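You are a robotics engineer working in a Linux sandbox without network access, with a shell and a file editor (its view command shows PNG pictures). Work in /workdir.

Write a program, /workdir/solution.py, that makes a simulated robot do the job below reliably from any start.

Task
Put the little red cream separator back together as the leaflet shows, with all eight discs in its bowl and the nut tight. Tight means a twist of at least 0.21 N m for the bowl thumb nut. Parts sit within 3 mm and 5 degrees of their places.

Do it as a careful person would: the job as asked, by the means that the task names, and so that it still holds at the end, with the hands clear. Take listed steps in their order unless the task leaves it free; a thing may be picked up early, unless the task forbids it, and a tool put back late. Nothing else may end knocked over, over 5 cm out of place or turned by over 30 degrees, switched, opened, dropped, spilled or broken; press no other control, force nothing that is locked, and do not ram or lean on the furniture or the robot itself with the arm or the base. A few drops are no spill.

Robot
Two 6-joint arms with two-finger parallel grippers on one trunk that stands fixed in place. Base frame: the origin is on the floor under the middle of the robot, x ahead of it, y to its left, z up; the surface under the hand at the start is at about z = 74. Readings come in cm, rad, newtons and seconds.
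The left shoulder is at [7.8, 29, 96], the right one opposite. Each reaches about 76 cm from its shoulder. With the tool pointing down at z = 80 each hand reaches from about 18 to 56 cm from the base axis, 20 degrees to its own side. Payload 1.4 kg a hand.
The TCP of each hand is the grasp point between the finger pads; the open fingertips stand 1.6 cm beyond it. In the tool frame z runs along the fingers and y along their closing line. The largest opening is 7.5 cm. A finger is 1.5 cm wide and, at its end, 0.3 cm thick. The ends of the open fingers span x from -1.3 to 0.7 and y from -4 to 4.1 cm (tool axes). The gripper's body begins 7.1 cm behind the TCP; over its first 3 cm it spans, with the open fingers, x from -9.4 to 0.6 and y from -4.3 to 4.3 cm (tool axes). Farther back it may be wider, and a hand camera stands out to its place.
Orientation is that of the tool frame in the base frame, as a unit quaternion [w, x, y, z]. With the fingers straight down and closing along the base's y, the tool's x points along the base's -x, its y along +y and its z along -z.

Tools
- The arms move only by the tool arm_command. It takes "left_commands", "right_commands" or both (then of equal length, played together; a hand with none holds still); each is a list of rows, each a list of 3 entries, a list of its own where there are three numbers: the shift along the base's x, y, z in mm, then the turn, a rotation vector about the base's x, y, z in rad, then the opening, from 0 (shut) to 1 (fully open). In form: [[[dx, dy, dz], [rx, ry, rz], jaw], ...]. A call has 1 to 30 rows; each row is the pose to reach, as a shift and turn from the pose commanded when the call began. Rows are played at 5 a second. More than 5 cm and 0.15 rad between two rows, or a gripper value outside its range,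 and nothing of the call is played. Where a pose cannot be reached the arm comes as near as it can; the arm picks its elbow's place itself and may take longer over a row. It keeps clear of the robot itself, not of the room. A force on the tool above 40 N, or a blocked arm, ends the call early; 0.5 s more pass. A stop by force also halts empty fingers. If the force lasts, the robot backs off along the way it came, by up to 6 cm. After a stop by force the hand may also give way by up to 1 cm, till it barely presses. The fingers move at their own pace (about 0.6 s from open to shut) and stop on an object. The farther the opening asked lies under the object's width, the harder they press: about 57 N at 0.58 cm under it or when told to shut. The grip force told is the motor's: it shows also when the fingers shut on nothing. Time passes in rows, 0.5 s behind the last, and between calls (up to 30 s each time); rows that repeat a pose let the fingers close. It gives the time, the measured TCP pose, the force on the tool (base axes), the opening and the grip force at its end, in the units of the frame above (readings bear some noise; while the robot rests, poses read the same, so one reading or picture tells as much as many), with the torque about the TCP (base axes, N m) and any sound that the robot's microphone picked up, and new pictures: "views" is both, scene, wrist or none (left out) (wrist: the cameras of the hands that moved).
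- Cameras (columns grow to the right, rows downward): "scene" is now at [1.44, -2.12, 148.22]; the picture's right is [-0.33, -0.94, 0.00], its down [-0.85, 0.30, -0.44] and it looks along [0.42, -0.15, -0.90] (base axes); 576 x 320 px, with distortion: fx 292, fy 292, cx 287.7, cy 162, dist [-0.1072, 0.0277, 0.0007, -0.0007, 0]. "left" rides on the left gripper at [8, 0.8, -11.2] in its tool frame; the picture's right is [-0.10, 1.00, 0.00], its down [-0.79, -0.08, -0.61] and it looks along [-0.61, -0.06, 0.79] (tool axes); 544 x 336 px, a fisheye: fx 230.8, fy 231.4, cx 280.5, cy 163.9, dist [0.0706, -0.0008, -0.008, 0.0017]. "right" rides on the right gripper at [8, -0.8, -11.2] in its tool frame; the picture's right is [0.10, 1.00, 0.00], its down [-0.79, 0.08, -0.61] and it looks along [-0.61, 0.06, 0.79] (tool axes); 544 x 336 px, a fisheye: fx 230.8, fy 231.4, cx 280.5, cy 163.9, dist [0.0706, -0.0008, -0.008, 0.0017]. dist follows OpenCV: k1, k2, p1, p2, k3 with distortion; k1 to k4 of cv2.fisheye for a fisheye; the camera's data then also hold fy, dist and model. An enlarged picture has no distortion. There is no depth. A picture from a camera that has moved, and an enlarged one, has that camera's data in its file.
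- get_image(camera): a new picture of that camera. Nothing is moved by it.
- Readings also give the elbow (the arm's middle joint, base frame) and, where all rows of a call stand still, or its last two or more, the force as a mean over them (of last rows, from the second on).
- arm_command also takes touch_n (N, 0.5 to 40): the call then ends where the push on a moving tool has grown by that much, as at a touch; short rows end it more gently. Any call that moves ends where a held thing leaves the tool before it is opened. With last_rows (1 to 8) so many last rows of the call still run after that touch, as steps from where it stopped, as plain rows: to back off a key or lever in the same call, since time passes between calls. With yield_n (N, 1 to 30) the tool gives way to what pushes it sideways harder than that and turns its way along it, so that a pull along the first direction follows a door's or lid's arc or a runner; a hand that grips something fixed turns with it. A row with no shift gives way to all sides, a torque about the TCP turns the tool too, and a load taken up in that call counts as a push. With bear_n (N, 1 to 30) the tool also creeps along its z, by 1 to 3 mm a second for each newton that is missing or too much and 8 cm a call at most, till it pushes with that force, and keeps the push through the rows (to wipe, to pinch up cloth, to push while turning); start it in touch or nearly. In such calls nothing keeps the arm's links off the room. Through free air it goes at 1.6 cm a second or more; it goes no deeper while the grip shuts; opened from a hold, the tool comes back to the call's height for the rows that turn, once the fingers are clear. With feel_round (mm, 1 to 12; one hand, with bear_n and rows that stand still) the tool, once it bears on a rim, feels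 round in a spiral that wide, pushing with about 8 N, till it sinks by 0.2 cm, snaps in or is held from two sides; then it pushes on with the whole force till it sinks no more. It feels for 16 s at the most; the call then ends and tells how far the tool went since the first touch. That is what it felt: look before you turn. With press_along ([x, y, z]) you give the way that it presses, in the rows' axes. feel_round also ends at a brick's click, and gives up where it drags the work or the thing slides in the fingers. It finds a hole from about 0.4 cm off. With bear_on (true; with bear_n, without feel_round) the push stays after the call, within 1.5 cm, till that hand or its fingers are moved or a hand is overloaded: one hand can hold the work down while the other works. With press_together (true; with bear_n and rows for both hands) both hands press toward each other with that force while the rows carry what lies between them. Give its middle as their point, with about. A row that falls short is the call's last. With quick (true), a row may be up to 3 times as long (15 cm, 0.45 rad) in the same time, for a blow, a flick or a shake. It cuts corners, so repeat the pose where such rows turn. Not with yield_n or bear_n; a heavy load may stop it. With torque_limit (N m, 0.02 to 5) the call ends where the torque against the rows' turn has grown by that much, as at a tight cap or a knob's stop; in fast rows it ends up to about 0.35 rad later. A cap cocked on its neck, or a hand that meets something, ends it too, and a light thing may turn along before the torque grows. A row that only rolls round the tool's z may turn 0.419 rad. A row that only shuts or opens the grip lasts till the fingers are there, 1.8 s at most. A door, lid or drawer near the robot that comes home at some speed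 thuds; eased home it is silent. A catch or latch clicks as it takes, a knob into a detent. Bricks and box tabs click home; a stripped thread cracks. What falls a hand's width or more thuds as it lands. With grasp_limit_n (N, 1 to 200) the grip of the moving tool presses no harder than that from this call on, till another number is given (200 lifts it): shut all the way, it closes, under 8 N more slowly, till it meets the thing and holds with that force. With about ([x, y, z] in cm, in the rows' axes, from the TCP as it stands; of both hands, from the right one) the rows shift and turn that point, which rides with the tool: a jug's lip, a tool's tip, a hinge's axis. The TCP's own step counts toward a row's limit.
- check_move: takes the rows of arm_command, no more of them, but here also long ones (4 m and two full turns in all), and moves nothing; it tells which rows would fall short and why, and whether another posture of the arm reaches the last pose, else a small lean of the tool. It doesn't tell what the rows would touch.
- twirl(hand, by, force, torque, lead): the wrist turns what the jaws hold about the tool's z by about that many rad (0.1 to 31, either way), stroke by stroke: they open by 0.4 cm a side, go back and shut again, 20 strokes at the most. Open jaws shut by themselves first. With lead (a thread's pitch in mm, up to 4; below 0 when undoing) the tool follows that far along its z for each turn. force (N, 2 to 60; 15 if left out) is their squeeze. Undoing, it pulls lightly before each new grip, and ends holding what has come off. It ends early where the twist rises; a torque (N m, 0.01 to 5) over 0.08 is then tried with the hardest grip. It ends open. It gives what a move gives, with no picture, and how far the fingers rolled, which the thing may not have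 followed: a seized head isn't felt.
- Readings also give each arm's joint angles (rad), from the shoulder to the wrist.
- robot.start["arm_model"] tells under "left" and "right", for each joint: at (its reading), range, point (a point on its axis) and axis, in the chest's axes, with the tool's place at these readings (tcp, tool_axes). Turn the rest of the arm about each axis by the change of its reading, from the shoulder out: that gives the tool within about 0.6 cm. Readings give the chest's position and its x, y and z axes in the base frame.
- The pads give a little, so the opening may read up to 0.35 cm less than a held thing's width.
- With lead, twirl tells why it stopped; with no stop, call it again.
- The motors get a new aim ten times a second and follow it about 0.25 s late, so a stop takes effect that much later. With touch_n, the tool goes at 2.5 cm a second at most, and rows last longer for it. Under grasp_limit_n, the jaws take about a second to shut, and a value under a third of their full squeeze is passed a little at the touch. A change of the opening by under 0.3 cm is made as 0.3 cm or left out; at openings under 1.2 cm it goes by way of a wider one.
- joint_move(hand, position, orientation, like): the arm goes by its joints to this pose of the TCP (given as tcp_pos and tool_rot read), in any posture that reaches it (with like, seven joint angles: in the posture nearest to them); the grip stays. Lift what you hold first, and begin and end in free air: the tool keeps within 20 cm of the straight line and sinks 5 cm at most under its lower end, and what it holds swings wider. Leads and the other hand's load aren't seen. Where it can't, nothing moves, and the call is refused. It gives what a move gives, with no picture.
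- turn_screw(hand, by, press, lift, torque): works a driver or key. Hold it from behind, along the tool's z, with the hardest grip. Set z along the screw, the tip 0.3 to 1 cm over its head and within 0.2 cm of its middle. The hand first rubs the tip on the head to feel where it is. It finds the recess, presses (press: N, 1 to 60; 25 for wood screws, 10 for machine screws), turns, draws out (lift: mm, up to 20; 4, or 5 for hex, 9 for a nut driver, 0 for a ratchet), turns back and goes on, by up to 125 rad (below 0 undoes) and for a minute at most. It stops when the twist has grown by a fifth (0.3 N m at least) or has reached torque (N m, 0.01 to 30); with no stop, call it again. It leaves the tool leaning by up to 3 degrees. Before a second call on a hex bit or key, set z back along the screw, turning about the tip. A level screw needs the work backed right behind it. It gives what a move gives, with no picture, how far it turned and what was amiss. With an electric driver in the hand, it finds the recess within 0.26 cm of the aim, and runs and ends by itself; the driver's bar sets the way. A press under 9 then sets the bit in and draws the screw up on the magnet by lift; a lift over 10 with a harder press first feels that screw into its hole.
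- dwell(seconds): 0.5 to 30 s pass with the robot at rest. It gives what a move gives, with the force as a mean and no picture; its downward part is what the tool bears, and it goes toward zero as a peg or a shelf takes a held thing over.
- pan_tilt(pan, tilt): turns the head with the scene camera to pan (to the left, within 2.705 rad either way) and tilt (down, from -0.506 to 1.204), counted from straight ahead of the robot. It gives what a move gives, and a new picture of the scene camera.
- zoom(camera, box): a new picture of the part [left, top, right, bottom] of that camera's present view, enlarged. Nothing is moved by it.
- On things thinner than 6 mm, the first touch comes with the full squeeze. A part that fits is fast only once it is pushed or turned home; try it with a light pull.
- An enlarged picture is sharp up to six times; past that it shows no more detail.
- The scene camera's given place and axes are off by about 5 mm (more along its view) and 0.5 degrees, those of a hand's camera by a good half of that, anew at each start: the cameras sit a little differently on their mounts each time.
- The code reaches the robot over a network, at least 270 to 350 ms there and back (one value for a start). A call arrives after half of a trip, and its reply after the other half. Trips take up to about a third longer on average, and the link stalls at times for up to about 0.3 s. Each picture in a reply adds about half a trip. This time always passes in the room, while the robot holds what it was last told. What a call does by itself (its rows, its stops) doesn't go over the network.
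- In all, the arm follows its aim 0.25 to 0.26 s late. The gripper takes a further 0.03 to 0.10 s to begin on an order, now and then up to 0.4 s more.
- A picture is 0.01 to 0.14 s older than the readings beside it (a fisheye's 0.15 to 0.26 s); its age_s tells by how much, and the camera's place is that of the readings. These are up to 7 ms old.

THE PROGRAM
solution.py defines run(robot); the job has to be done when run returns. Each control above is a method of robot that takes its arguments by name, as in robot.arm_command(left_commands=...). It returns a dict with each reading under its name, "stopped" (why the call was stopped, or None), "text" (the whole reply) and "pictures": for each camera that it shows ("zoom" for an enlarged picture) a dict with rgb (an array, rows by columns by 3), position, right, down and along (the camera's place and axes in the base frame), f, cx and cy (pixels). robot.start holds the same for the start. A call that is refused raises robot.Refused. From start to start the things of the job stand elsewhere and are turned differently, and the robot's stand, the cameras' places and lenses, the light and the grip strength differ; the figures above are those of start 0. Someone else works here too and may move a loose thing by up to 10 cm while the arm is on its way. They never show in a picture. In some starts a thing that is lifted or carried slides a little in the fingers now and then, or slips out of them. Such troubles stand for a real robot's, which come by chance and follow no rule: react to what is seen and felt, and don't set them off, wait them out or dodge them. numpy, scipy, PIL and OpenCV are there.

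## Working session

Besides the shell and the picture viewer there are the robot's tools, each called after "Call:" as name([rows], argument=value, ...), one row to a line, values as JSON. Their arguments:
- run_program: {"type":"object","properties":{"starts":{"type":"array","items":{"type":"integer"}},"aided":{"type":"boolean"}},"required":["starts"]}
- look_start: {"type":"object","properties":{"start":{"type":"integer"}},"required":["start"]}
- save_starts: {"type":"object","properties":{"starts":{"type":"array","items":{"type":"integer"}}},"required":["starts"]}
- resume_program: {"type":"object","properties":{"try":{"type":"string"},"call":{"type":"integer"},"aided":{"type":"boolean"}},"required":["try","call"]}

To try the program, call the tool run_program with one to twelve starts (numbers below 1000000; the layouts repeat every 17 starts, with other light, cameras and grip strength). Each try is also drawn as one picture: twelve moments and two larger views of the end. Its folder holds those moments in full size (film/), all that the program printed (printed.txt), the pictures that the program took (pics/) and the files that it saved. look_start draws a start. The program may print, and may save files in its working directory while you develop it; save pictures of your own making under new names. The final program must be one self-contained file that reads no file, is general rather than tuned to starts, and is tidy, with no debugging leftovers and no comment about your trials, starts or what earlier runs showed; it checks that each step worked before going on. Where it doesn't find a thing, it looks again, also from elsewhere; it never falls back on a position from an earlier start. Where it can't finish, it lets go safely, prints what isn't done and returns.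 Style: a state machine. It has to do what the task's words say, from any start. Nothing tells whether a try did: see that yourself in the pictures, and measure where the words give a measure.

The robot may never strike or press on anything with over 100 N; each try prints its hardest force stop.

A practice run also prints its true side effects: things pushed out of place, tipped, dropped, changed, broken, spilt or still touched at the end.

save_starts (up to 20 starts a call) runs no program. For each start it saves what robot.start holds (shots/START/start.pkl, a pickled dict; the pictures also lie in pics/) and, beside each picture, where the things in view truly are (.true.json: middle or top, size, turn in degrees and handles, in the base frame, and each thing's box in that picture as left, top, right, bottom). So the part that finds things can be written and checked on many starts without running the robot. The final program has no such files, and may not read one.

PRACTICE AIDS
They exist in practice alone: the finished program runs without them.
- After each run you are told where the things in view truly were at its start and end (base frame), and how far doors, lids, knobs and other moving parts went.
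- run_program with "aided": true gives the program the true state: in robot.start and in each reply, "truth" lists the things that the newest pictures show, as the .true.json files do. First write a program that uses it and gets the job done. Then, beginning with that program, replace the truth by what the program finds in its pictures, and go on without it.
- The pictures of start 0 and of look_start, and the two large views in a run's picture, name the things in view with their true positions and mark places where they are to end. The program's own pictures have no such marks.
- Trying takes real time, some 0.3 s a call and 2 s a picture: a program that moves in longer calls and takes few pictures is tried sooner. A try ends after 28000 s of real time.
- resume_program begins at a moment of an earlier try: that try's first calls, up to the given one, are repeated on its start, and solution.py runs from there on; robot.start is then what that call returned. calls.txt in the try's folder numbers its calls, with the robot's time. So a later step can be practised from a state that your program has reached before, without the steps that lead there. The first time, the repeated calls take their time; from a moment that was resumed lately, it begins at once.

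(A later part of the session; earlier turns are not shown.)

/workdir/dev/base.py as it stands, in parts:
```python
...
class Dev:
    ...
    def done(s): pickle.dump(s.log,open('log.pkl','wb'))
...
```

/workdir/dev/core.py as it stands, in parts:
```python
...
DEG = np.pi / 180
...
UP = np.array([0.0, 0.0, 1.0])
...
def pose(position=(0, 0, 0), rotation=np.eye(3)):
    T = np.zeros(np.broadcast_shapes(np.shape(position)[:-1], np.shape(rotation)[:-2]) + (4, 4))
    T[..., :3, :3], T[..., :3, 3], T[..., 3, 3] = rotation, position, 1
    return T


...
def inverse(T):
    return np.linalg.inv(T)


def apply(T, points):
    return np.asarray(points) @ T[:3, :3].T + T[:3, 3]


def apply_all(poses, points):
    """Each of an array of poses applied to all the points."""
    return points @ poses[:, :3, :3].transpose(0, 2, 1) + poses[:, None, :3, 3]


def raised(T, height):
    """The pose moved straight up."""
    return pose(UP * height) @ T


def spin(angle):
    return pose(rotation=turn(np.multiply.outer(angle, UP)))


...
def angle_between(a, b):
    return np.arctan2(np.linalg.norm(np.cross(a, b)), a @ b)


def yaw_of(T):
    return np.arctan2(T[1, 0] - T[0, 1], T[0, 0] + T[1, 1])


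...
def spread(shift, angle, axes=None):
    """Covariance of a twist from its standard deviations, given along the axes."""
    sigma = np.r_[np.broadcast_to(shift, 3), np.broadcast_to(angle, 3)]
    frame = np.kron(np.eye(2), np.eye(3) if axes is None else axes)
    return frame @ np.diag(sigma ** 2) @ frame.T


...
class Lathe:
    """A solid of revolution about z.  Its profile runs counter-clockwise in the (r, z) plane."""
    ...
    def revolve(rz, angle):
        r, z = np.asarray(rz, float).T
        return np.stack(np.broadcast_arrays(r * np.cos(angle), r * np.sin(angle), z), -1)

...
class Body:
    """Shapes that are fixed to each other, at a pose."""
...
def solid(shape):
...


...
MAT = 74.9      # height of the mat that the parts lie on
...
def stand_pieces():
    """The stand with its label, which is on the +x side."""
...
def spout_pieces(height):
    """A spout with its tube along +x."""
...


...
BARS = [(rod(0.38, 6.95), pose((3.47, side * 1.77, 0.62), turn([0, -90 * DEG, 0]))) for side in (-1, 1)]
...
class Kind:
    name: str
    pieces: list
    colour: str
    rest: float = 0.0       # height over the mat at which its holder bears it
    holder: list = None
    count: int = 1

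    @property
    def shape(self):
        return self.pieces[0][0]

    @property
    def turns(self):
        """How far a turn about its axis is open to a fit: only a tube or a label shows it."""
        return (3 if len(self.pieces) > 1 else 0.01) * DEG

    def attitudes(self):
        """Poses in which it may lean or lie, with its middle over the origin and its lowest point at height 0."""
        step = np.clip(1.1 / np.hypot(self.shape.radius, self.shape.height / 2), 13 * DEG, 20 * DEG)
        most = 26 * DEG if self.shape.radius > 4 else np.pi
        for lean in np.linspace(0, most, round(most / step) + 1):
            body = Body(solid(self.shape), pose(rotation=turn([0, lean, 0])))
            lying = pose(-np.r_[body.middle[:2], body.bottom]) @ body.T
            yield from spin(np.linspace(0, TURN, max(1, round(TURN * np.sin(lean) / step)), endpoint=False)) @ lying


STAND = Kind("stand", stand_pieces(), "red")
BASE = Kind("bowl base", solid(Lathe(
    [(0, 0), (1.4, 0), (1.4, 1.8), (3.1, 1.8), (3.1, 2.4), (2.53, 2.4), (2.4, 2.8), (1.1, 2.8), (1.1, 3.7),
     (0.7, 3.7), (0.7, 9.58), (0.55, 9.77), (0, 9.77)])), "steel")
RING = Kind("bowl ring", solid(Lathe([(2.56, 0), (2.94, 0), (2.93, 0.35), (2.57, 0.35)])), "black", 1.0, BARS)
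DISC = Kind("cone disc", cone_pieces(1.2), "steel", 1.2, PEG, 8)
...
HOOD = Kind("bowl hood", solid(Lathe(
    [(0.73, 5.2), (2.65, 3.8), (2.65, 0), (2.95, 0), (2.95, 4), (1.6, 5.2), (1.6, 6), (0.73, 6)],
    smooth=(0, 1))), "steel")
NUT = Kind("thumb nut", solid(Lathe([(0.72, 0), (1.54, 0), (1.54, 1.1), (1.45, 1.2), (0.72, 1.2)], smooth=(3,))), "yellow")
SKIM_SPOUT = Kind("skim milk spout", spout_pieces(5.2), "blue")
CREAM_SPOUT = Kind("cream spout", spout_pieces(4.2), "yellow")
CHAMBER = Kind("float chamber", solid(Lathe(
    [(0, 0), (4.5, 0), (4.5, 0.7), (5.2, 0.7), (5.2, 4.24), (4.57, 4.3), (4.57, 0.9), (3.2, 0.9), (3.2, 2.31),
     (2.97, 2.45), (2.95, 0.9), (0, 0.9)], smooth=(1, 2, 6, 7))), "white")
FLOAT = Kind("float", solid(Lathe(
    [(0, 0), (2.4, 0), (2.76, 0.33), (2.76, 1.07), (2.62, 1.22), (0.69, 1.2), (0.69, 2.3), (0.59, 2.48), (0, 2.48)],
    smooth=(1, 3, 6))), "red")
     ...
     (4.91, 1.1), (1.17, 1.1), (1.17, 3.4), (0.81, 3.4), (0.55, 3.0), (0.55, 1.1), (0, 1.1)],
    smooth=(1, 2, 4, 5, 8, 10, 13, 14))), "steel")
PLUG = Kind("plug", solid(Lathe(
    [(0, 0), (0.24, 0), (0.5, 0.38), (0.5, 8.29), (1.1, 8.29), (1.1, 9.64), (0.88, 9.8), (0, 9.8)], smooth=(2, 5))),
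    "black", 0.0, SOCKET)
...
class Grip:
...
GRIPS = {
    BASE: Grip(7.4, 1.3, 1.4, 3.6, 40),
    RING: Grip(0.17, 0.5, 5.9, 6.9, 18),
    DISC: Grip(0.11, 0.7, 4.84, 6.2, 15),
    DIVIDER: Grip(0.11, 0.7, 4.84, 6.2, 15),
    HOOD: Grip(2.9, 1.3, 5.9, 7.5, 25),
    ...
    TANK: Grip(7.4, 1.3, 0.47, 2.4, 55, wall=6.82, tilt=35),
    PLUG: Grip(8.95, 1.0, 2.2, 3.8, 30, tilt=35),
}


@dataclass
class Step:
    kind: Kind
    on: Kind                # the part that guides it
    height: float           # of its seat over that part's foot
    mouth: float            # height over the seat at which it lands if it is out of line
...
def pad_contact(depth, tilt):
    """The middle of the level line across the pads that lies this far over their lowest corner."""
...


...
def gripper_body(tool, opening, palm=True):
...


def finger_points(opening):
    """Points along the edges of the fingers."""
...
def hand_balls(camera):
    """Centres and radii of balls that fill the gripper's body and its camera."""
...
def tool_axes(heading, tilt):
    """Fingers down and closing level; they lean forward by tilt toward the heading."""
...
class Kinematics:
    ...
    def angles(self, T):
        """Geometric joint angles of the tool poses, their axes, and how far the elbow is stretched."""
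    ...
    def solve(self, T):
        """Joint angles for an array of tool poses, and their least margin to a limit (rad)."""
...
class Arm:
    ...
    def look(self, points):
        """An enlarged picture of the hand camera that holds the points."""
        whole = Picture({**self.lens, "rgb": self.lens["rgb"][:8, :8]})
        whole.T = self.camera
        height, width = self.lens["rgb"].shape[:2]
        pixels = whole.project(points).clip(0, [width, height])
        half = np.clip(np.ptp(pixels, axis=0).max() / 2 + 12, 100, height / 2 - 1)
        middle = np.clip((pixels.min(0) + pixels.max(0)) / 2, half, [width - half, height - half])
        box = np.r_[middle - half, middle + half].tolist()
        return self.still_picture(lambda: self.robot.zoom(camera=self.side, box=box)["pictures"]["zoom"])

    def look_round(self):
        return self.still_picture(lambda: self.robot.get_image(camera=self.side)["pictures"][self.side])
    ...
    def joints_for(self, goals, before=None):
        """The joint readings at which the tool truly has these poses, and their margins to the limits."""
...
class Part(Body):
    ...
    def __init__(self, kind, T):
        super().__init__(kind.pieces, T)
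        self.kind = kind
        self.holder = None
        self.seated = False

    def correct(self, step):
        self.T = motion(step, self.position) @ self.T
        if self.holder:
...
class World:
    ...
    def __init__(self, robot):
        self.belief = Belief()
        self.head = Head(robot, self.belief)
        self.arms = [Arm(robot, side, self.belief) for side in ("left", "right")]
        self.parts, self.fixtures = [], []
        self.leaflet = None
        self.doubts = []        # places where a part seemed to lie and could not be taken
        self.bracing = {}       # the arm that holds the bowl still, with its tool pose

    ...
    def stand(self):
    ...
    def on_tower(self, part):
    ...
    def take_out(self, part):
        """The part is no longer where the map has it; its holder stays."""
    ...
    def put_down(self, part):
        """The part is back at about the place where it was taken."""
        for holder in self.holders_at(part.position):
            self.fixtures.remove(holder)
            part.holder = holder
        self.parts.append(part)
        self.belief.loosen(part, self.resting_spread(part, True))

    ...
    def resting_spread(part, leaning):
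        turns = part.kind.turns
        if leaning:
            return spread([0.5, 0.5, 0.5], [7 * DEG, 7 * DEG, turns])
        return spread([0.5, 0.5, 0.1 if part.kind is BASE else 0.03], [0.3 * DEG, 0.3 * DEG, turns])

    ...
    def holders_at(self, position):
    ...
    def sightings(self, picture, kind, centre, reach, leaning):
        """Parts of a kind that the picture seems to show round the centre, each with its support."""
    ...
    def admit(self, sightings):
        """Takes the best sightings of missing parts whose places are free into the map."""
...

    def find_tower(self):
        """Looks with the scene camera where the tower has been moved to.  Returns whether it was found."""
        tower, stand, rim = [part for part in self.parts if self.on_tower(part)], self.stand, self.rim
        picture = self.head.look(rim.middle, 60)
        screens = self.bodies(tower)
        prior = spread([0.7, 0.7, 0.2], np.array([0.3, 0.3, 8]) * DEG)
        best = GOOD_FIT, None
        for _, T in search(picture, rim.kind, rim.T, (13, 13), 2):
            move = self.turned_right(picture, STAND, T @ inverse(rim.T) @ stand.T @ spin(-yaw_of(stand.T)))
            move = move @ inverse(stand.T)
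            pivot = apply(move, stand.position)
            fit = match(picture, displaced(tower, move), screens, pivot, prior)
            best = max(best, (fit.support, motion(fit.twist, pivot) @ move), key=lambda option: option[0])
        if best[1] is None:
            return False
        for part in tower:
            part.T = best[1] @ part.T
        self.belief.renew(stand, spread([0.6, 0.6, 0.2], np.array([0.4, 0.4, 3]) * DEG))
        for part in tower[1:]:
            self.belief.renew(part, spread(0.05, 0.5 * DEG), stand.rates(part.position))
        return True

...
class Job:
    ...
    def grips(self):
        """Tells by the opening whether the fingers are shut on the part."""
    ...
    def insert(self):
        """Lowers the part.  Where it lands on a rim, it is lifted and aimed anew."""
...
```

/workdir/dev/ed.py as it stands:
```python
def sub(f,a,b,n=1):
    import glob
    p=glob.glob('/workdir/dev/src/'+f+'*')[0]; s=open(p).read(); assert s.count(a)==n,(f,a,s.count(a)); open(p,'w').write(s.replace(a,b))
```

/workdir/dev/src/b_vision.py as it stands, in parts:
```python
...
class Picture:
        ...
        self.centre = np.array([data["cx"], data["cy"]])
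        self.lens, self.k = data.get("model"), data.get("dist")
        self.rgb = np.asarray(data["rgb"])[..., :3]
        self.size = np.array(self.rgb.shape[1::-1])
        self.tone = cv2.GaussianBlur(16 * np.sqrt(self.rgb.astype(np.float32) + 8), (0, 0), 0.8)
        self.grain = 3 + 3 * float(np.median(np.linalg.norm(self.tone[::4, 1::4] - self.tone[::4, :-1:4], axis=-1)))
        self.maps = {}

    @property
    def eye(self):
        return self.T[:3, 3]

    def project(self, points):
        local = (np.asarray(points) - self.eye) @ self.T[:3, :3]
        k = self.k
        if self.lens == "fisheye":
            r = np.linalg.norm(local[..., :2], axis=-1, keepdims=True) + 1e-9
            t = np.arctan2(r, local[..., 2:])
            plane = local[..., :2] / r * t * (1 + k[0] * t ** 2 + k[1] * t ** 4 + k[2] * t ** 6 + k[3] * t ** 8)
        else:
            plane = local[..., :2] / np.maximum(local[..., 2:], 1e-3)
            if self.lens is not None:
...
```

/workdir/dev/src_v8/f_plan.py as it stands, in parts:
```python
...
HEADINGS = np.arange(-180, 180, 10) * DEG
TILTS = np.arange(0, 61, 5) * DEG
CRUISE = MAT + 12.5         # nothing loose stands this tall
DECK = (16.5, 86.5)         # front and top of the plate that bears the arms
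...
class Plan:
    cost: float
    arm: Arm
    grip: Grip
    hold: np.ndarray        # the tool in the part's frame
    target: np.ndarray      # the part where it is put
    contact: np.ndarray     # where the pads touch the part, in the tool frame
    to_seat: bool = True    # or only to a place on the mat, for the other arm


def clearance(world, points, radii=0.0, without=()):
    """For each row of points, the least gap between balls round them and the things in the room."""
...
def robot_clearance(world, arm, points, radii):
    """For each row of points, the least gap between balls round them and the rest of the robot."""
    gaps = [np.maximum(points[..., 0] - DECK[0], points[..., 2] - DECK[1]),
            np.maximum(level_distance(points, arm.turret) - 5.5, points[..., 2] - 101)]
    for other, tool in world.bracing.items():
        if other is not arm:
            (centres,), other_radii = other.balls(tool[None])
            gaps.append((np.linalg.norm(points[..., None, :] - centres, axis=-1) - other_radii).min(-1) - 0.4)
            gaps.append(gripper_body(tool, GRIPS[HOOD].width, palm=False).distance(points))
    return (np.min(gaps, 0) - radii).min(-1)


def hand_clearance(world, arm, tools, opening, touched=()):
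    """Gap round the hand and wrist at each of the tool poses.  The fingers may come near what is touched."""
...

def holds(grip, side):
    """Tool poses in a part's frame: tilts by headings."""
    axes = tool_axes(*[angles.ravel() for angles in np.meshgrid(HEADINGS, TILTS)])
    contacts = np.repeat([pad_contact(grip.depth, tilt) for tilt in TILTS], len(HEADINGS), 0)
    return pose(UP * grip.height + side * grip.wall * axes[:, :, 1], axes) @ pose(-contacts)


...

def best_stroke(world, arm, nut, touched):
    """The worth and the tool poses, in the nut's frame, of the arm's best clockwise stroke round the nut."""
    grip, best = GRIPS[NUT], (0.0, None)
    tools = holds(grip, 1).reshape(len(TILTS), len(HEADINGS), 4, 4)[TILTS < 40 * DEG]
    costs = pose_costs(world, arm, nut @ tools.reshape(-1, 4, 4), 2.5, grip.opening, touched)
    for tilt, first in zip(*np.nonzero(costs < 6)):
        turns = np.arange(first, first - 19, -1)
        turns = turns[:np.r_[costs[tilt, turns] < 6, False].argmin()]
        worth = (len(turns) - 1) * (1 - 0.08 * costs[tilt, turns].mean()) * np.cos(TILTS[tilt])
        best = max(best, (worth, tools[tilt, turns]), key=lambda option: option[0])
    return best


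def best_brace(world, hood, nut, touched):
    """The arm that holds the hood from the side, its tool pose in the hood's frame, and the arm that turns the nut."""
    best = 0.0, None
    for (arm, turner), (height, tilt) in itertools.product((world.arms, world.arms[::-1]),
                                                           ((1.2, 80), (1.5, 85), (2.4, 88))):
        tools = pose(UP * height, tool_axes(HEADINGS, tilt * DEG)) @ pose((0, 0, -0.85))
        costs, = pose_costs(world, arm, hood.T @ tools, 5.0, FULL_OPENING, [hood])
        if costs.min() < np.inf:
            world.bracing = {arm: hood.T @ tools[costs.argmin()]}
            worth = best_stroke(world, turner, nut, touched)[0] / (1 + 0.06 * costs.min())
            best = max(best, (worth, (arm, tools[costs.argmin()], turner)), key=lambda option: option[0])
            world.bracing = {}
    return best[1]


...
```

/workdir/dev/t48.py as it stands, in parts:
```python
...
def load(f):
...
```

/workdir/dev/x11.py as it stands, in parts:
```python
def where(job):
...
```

```bash
cd /workdir/dev; cat /tmp/t48.out; cat > /tmp/e10.py <<'EOF'
import sys; sys.path.insert(0,'/workdir/dev')
from ed import sub
# ---- parts
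sub('c','''    count: int = 1

''','''    count: int = 1
    most_lean: float = 180  # at which it is looked for; a part with two like faces never leans over 90 degrees

''')
sub('c','''        most = 26 * DEG if self.shape.radius > 4 else np.pi
        for lean in np.linspace(0, most, round(most / step) + 1):''','''        for lean in np.linspace(0, self.most_lean * DEG, round(self.most_lean * DEG / step) + 1):''')
sub('c','"black", 1.0, BARS)','"black", 1.0, BARS,\n            most_lean=60)')
sub('c','''NUT = Kind("thumb nut", solid(Lathe([(0.72, 0), (1.54, 0), (1.54, 1.1), (1.45, 1.2), (0.72, 1.2)], smooth=(3,))), "yellow")''',
'''NUT = Kind("thumb nut", solid(Lathe([(0.72, 0), (1.54, 0), (1.54, 1.1), (1.45, 1.2), (0.72, 1.2)], smooth=(3,))),
           "yellow", most_lean=90)''')
sub('c','spout_pieces(5.2), "blue")','spout_pieces(5.2), "blue", most_lean=26)')
sub('c','spout_pieces(4.2), "yellow")','spout_pieces(4.2), "yellow", most_lean=26)')
sub('c','smooth=(1, 2, 6, 7))), "white")','smooth=(1, 2, 6, 7))), "white", most_lean=26)')
sub('c','13, 14))), "steel")','13, 14))), "steel", most_lean=26)')
sub('c','stand_pieces(), "red")','stand_pieces(), "red", most_lean=0)')
sub('c','''    PLUG: Grip(8.95, 1.0, 2.2, 3.8, 30, tilt=35),
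}
''','''    PLUG: Grip(8.95, 1.0, 2.2, 3.8, 30, tilt=35),
}
GIVING_GRIPS = {        # for a hand that holds a fallen part out to the other
    **GRIPS,
    BASE: Grip(2.1, 0.8, 6.2, 7.5, 40),
    FLOAT: Grip(0.7, 0.7, 5.52, 7.0, 15),
    PLUG: Grip(5.0, 0.6, 1.0, 2.8, 30),
}
''')
# ---- geometry
sub('a','''    @property
    def top(self):''','''    @property
    def lean(self):
        return angle_between(self.axis, UP)

    @property
    def top(self):''')
sub('a','''def spin(angle):''','''def backed(tool, distance):
    """The tool's pose drawn back along its fingers."""
    return tool @ pose(UP * -distance)


def spin(angle):''')
# ---- world
sub('e','''        self.seated = False

''','''        self.seated = False
        self.sure = False       # whether it is known which way up it lies

''')
sub('e','''            return spread([0.5, 0.5, 0.5], [7 * DEG, 7 * DEG, turns])''','''            return spread(0.5, [7 * DEG, 7 * DEG, turns], part.T[:3, :3])''')
sub('e','''    def find_tower(self):''','''    def identify(self, picture, part):
        """Finds in a close picture how the part lies, whichever way up.  Returns whether it is there."""
        self.take_out(part)
        known = len(self.parts)
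        self.admit([sighting for leaning in (False, True)
                    for sighting in self.sightings(picture, part.kind, part.middle, (2.4, 2.4), leaning)])
        for found in self.parts[known:]:
            found.sure = True
        return len(self.parts) > known

    def find_tower(self):''')
sub('e','''        """The part is back at about the place where it was taken."""
        for holder in self.holders_at(part.position):
            self.fixtures.remove(holder)
            part.holder = holder
        self.parts.append(part)
''','''        """The part has been let go at about its pose."""
        part.sure = part.lean < 15 * DEG
        for holder in self.holders_at(part.position) * int(part.sure):
            self.fixtures.remove(holder)
            part.holder = holder
        self.parts.append(part)
''')
sub('e','''        self.bracing = {}       # the arm that holds the bowl still, with its tool pose''','''        self.bracing = {}       # an arm that holds something still for the other, with its tool pose''')
# ---- arm
sub('d','''        half = np.clip(np.ptp(pixels, axis=0).max() / 2 + 12, 100, height / 2 - 1)
        middle = np.clip((pixels.min(0) + pixels.max(0)) / 2, half, [width - half, height - half])
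        box = np.r_[middle - half, middle + half].tolist()
''','''        half = np.clip(np.ptp(pixels, axis=0).max() / 2 + 12, 100, height / 2 - 1)
        return self.enlarged(np.clip((pixels.min(0) + pixels.max(0)) / 2, half, [width - half, height - half]), half)

    def enlarged(self, middle, half):
        box = np.r_[np.subtract(middle, half), np.add(middle, half)].tolist()
''')
EOF
python3 /tmp/e10.py
python3 - <<'EOF'
p='/workdir/dev/src/f_plan.py'; s=open(p).read()
a=s.index('def holds('); b=s.index('def best_stroke(')
new='''def contact_at(grip, tilt):
    return pad_contact(grip.depth, tilt if TILTS[0] <= tilt <= TILTS[-1] else 0.0)


def holds(grip, side=1, tilts=TILTS):
    """Tool poses in a part's frame: tilts by headings."""
    axes = tool_axes(*[angles.ravel() for angles in np.meshgrid(HEADINGS, tilts)]).reshape(len(tilts), -1, 3, 3)
    contacts = np.array([[contact_at(grip, tilt)] for tilt in tilts])
    return pose(UP * grip.height + side * grip.wall * axes[..., 1], axes) @ pose(-contacts)


def posture_costs(q, margin):
    costs = 4 * np.maximum(1 - margin / 0.3, 0) ** 2 + 0.6 * q[:, 5] ** 2 + 2.4 * (q[:, 4] - np.pi / 2) ** 2
    return np.where(margin > 0.03, costs, np.inf)


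def gap_costs(gaps):
    return np.where(gaps > 0.2, 4 * np.maximum(1.3 - gaps, 0) ** 2, np.inf)


def pose_costs(world, arm, tools, rise, opening, touched):
    """How awkward it is to come down by rise to each of the tool poses; infinite where it can't be done."""
    shape, tools = tools.shape[:-2], tools.reshape(-1, 4, 4)
    q, margin = arm.joints_for(tools)
    costs = posture_costs(q, np.minimum(margin, arm.joints_for(raised(tools, rise))[1]))
    able = costs < np.inf
    if able.any():
        costs[able] += gap_costs(hand_clearance(world, arm, tools[able], opening, touched))
    return costs.reshape(shape)


def lowest_tip(tools, opening):
    """The height of the fingers' lowest point at each of the tool poses."""
    return (tools[..., 2, :3] @ finger_points(opening).T).min(-1) + tools[..., 2, 3]


def floor_under(part):
    return min(MAT, part.bottom)


def grip_height(part, grip):
    return apply(part.T, UP * grip.height)[2]


def over_grip(part, grip):
    """How far the part reaches up over the place where it is gripped."""
    return part.kind.shape.height - grip.height if grip.wall else part.top - grip_height(part, grip)


def grip_for(part, grips=GRIPS):
    """The part's grip; a thin part that lies on the table is taken with the very tips."""
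    grip = grips[part.kind]
    room = grip_height(part, grip) - floor_under(part)
    return replace(grip, depth=room, tilt=0, press=0.3 * (room < 0.6)) if room < grip.depth else grip


def pick_rise(part):
    """Height over the grip from which the hand looks at a part, and by which it lifts it."""
    return max(over_grip(part, GRIPS[part.kind]) + 3.0, 4.5 if part.kind is PLUG else 3.5)


def pick_costs(world, arm, part, grip, tools, failed):
    """How awkward it is to take the part up with each of the holds; worse if a like plan has failed."""
    touched = [part, part.holder] + world.tower * bool(world.on_tower(part))
    picks = part.T @ tools
    costs = pose_costs(world, arm, picks, pick_rise(part), grip.opening, touched)
    if not grip.wall:
        slope, sunk = np.abs(picks[..., 2, 1]), np.maximum(floor_under(part) - lowest_tip(picks, grip.width), 0)
        costs += np.where((slope < 0.45) & (sunk < 0.5), 20 * slope ** 2 + 10 * sunk ** 2, np.inf)
    if part.kind is RING and part.holder:
        askew = np.abs(np.cos(HEADINGS + yaw_of(part.T) - yaw_of(part.holder.T)))
        costs += np.where(askew < 0.6, 30 * askew ** 2, np.inf)     # the fingers have to close between its bars
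    for plan in failed:
        costs += 2.0 * (plan.arm is arm) * (np.linalg.norm((tools - plan.hold)[..., :3, :3], axis=(-2, -1)) < 0.5)
    return costs


def tilt_costs(grip, tilts):
    return ((tilts[:, None] / DEG - grip.tilt) / 15) ** 2


def cheapest(costs):
    return np.unravel_index(costs.argmin(), costs.shape)


def best_plan(world, arm, part, target, rise, keep_bearing, failed):
    """The best way for the arm to take the part to the target, or None."""
    grip, best = grip_for(part), None
    tilts = TILTS if grip.wall or part.lean < 25 * DEG else RIGHTING_TILTS
    for side in (-1, 1) if grip.wall else (1,):
        tools = holds(grip, side, tilts)
        puts = pose_costs(world, arm, target @ tools, rise, grip.opening, world.tower + [part])
        costs = pick_costs(world, arm, part, grip, tools, failed) + tilt_costs(grip, tilts)
        costs += puts if keep_bearing else puts.min(1, keepdims=True)
        if len(part.pieces) > 1:
            costs[:, -side * np.sin(HEADINGS) > 0.9] = np.inf       # the tube is there
        tilt, heading = cheapest(costs)
        if costs[tilt, heading] < (best.cost if best else np.inf):
            turned = 0.0 if keep_bearing else HEADINGS[puts[tilt].argmin()] - HEADINGS[heading]
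            best = Plan(costs[tilt, heading], arm, grip, tools[tilt, heading], contact_at(grip, tilts[tilt]),
                        target @ spin(turned))
    return best


def best_giving(world, arm, part, failed):
    """The best way for the arm to take a fallen part up so that its top stays free for the other hand, or None."""
    grip = grip_for(part, GIVING_GRIPS)
    tools = holds(grip, 1, GIVING_TILTS)
    costs = pick_costs(world, arm, part, grip, tools, failed) + 4 * (1 - tools[..., 2, 2])
    costs += 8 * (1 + (part.T @ tools)[..., 2, 2])
    best = cheapest(costs)
    return Plan(costs[best], arm, grip, tools[best], contact_at(grip, np.pi), None) if costs[best] < np.inf else None


def hands_gap(giver, giver_opening, taker, taker_opening, tools):
    """The gap between two hands, for each of the taker's tool poses in the giver's tool frame."""
    own, other = hand_balls(giver.mount), hand_balls(taker.mount)
    gaps = []
    for poses, opening, balls, near in ((tools, taker_opening, other, giver_opening),
                                        (inverse(tools), giver_opening, own, taker_opening)):
        body = gripper_body(np.eye(4), near)
        gaps += [body.distance(apply_all(poses, finger_points(opening))).min(1),
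                 (body.distance(apply_all(poses, balls[:, :3])) - balls[:, 3]).min(1) - 1]
    between = np.linalg.norm(apply_all(tools, other[:, :3])[:, :, None] - own[:, :3], axis=-1)
    return np.min(gaps + [(between - other[:, 3:] - own[:, 3]).min((1, 2)) - 1], 0)


def best_exchange(world, giver, load, taker, grip, wishes):
    """Where the giver's tool best holds out its load, and the tilt and heading of the taker's hold; or None.

    wishes: the cost of each tilt for what follows.
    """
    tools = (load.T @ holds(grip)).reshape(-1, 4, 4)
    gaps = [hands_gap(giver, giver.width + wider, taker, opening, backed(tools, distance))
            for wider, opening, distance in ((0, grip.opening, 0), (0, grip.opening, 1.5), (1.4, grip.width, 0))]
    hold_costs = (gap_costs(np.min(gaps, 0)).reshape(len(TILTS), -1) + wishes).ravel()
    options = np.argsort(hold_costs + np.repeat(np.arange(len(TILTS)) % 2 * 100, len(HEADINGS)))[:40]
    places = np.array(list(itertools.product(range(26, 48, 7), range(-14, 15, 7), range(89, 112, 7))), float)
    axes = tool_axes(*np.array(list(itertools.product(range(-120, 121, 20), range(30, 111, 20)))).T * DEG)
    offers = (pose(places[:, None, None], axes[:, None]) @ spin(HEADINGS[::3])).reshape(-1, 4, 4)
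    offer_costs = posture_costs(*giver.kinematics.solve(offers)) + 0.1 * (offers[:, 2, 3] - MAT)
    good = np.argsort(offer_costs)[:6000]
    offers = offers[good]
    costs = np.stack([posture_costs(*taker.kinematics.solve(offers @ tools[k])) + hold_costs[k] + offer_costs[good]
                      for k in options], 1)
    for ranks in np.split(np.argsort(costs, None)[:6000], 20):
        offer, option = np.unravel_index(ranks, costs.shape)
        takes = offers[offer] @ tools[options[option]]
        totals = costs[offer, option] + pose_costs(world, giver, offers[offer], 0.0, giver.width, ())
        totals += sum(pose_costs(world, taker, backed(takes, back), 2.0, grip.opening, ()) for back in (0, 6)) / 2
        if totals.min() < np.inf:
            return offers[offer[totals.argmin()]], divmod(options[option[totals.argmin()]], len(HEADINGS))
    return None


def free_places(world, part):
    """Places on the mat in front of the stand with room for the part and the fingers, best first."""
    places = world.stand.position + Lathe.revolve((12, 0), np.arange(120, 271, 10) * DEG)
    gaps = clearance(world, places[:, None] + UP, part.kind.shape.radius, without=[part])
    return [places[k] for k in np.argsort(0.01 * places[:, 1] - np.minimum(gaps, 3)) if gaps[k] > 1.5]


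def resting_pose(world, arm, part, load):
    """Where the arm can set its load down: at the part's pose, or else on a free place and as upright as it can."""
    touched = world.holders_at(part.position) + world.tower * bool(world.on_tower(part))
    places = free_places(world, part)[:8]
    if not places or part.sure and pose_costs(world, arm, part.T @ inverse(load.T), 3.0, arm.width, touched) < 20:
        return part.T
    axes = tool_axes(*np.array(list(itertools.product(HEADINGS[::2], np.arange(-30, 46, 15) * DEG))).T)
    poses = pose(rotation=axes) @ load.T
    points = apply_all(poses, Body(load.pieces, np.eye(4)).points())
    poses = pose(np.array(places)[:, None] - np.c_[points.mean(1)[:, :2], points[..., 2].min(1)]) @ poses
    costs = pose_costs(world, arm, poses @ inverse(load.T), 3.0, arm.width + 1.5, ())
    costs += 30 * np.minimum(1 - poses[..., 2, 2], 0.4) + 0.1 * np.arange(len(places))[:, None]
    return poses[cheapest(costs)] if costs.min() < np.inf else part.T


'''
s=s[:a]+new+s[b:]
def r(a,b):
    global s
    assert s.count(a)==1,a; s=s.replace(a,b)
r('''TILTS = np.arange(0, 61, 5) * DEG
''','''TILTS = np.arange(0, 61, 5) * DEG               # of the fingers against a part's axis
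RIGHTING_TILTS = np.arange(-50, 61, 5) * DEG    # the same for a part that leans far
GIVING_TILTS = np.arange(100, 261, 10) * DEG    # and for one that is held out to the other hand
''')
r('''    target: np.ndarray      # the part where it is put
    contact: np.ndarray     # where the pads touch the part, in the tool frame
''','''    contact: np.ndarray     # where the pads touch the part, in the tool frame
    target: np.ndarray      # the part where it is put; None if it is handed over
''')
r('''    tools = holds(grip, 1).reshape(len(TILTS), len(HEADINGS), 4, 4)[TILTS < 40 * DEG]
    costs = pose_costs(world, arm, nut @ tools.reshape(-1, 4, 4), 2.5, grip.opening, touched)
''','''    tools = holds(grip)[TILTS < 40 * DEG]
    costs = pose_costs(world, arm, nut @ tools, 2.5, grip.opening, touched)
''')
r('costs, = pose_costs(world, arm, hood.T','costs = pose_costs(world, arm, hood.T')
r('gaps.append(gripper_body(tool, GRIPS[HOOD].width, palm=False).distance(points))','gaps.append(gripper_body(tool, width, palm=False).distance(points))')
r('for other, tool in world.bracing.items():','for other, (tool, width) in world.bracing.items():')
r('world.bracing = {arm: hood.T @ tools[costs.argmin()]}','world.bracing = {arm: (hood.T @ tools[costs.argmin()], GRIPS[HOOD].width)}')
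open(p,'w').write(s)
EOF
```

```text
028_start34 choose 17s []
028_start35 choose 48s []
```

```bash
cd /workdir; cat /tmp/t48.out | tail -40; wc -l dev/src/*.py
```

```text
028_start34 choose 17s []
028_start35 choose 48s []
   338 dev/src/a_geometry.py
   295 dev/src/b_vision.py
   214 dev/src/c_parts.py
   370 dev/src/d_arm.py
   278 dev/src/e_world.py
   279 dev/src/f_plan.py
   667 dev/src/g_job.py
  2441 total
```

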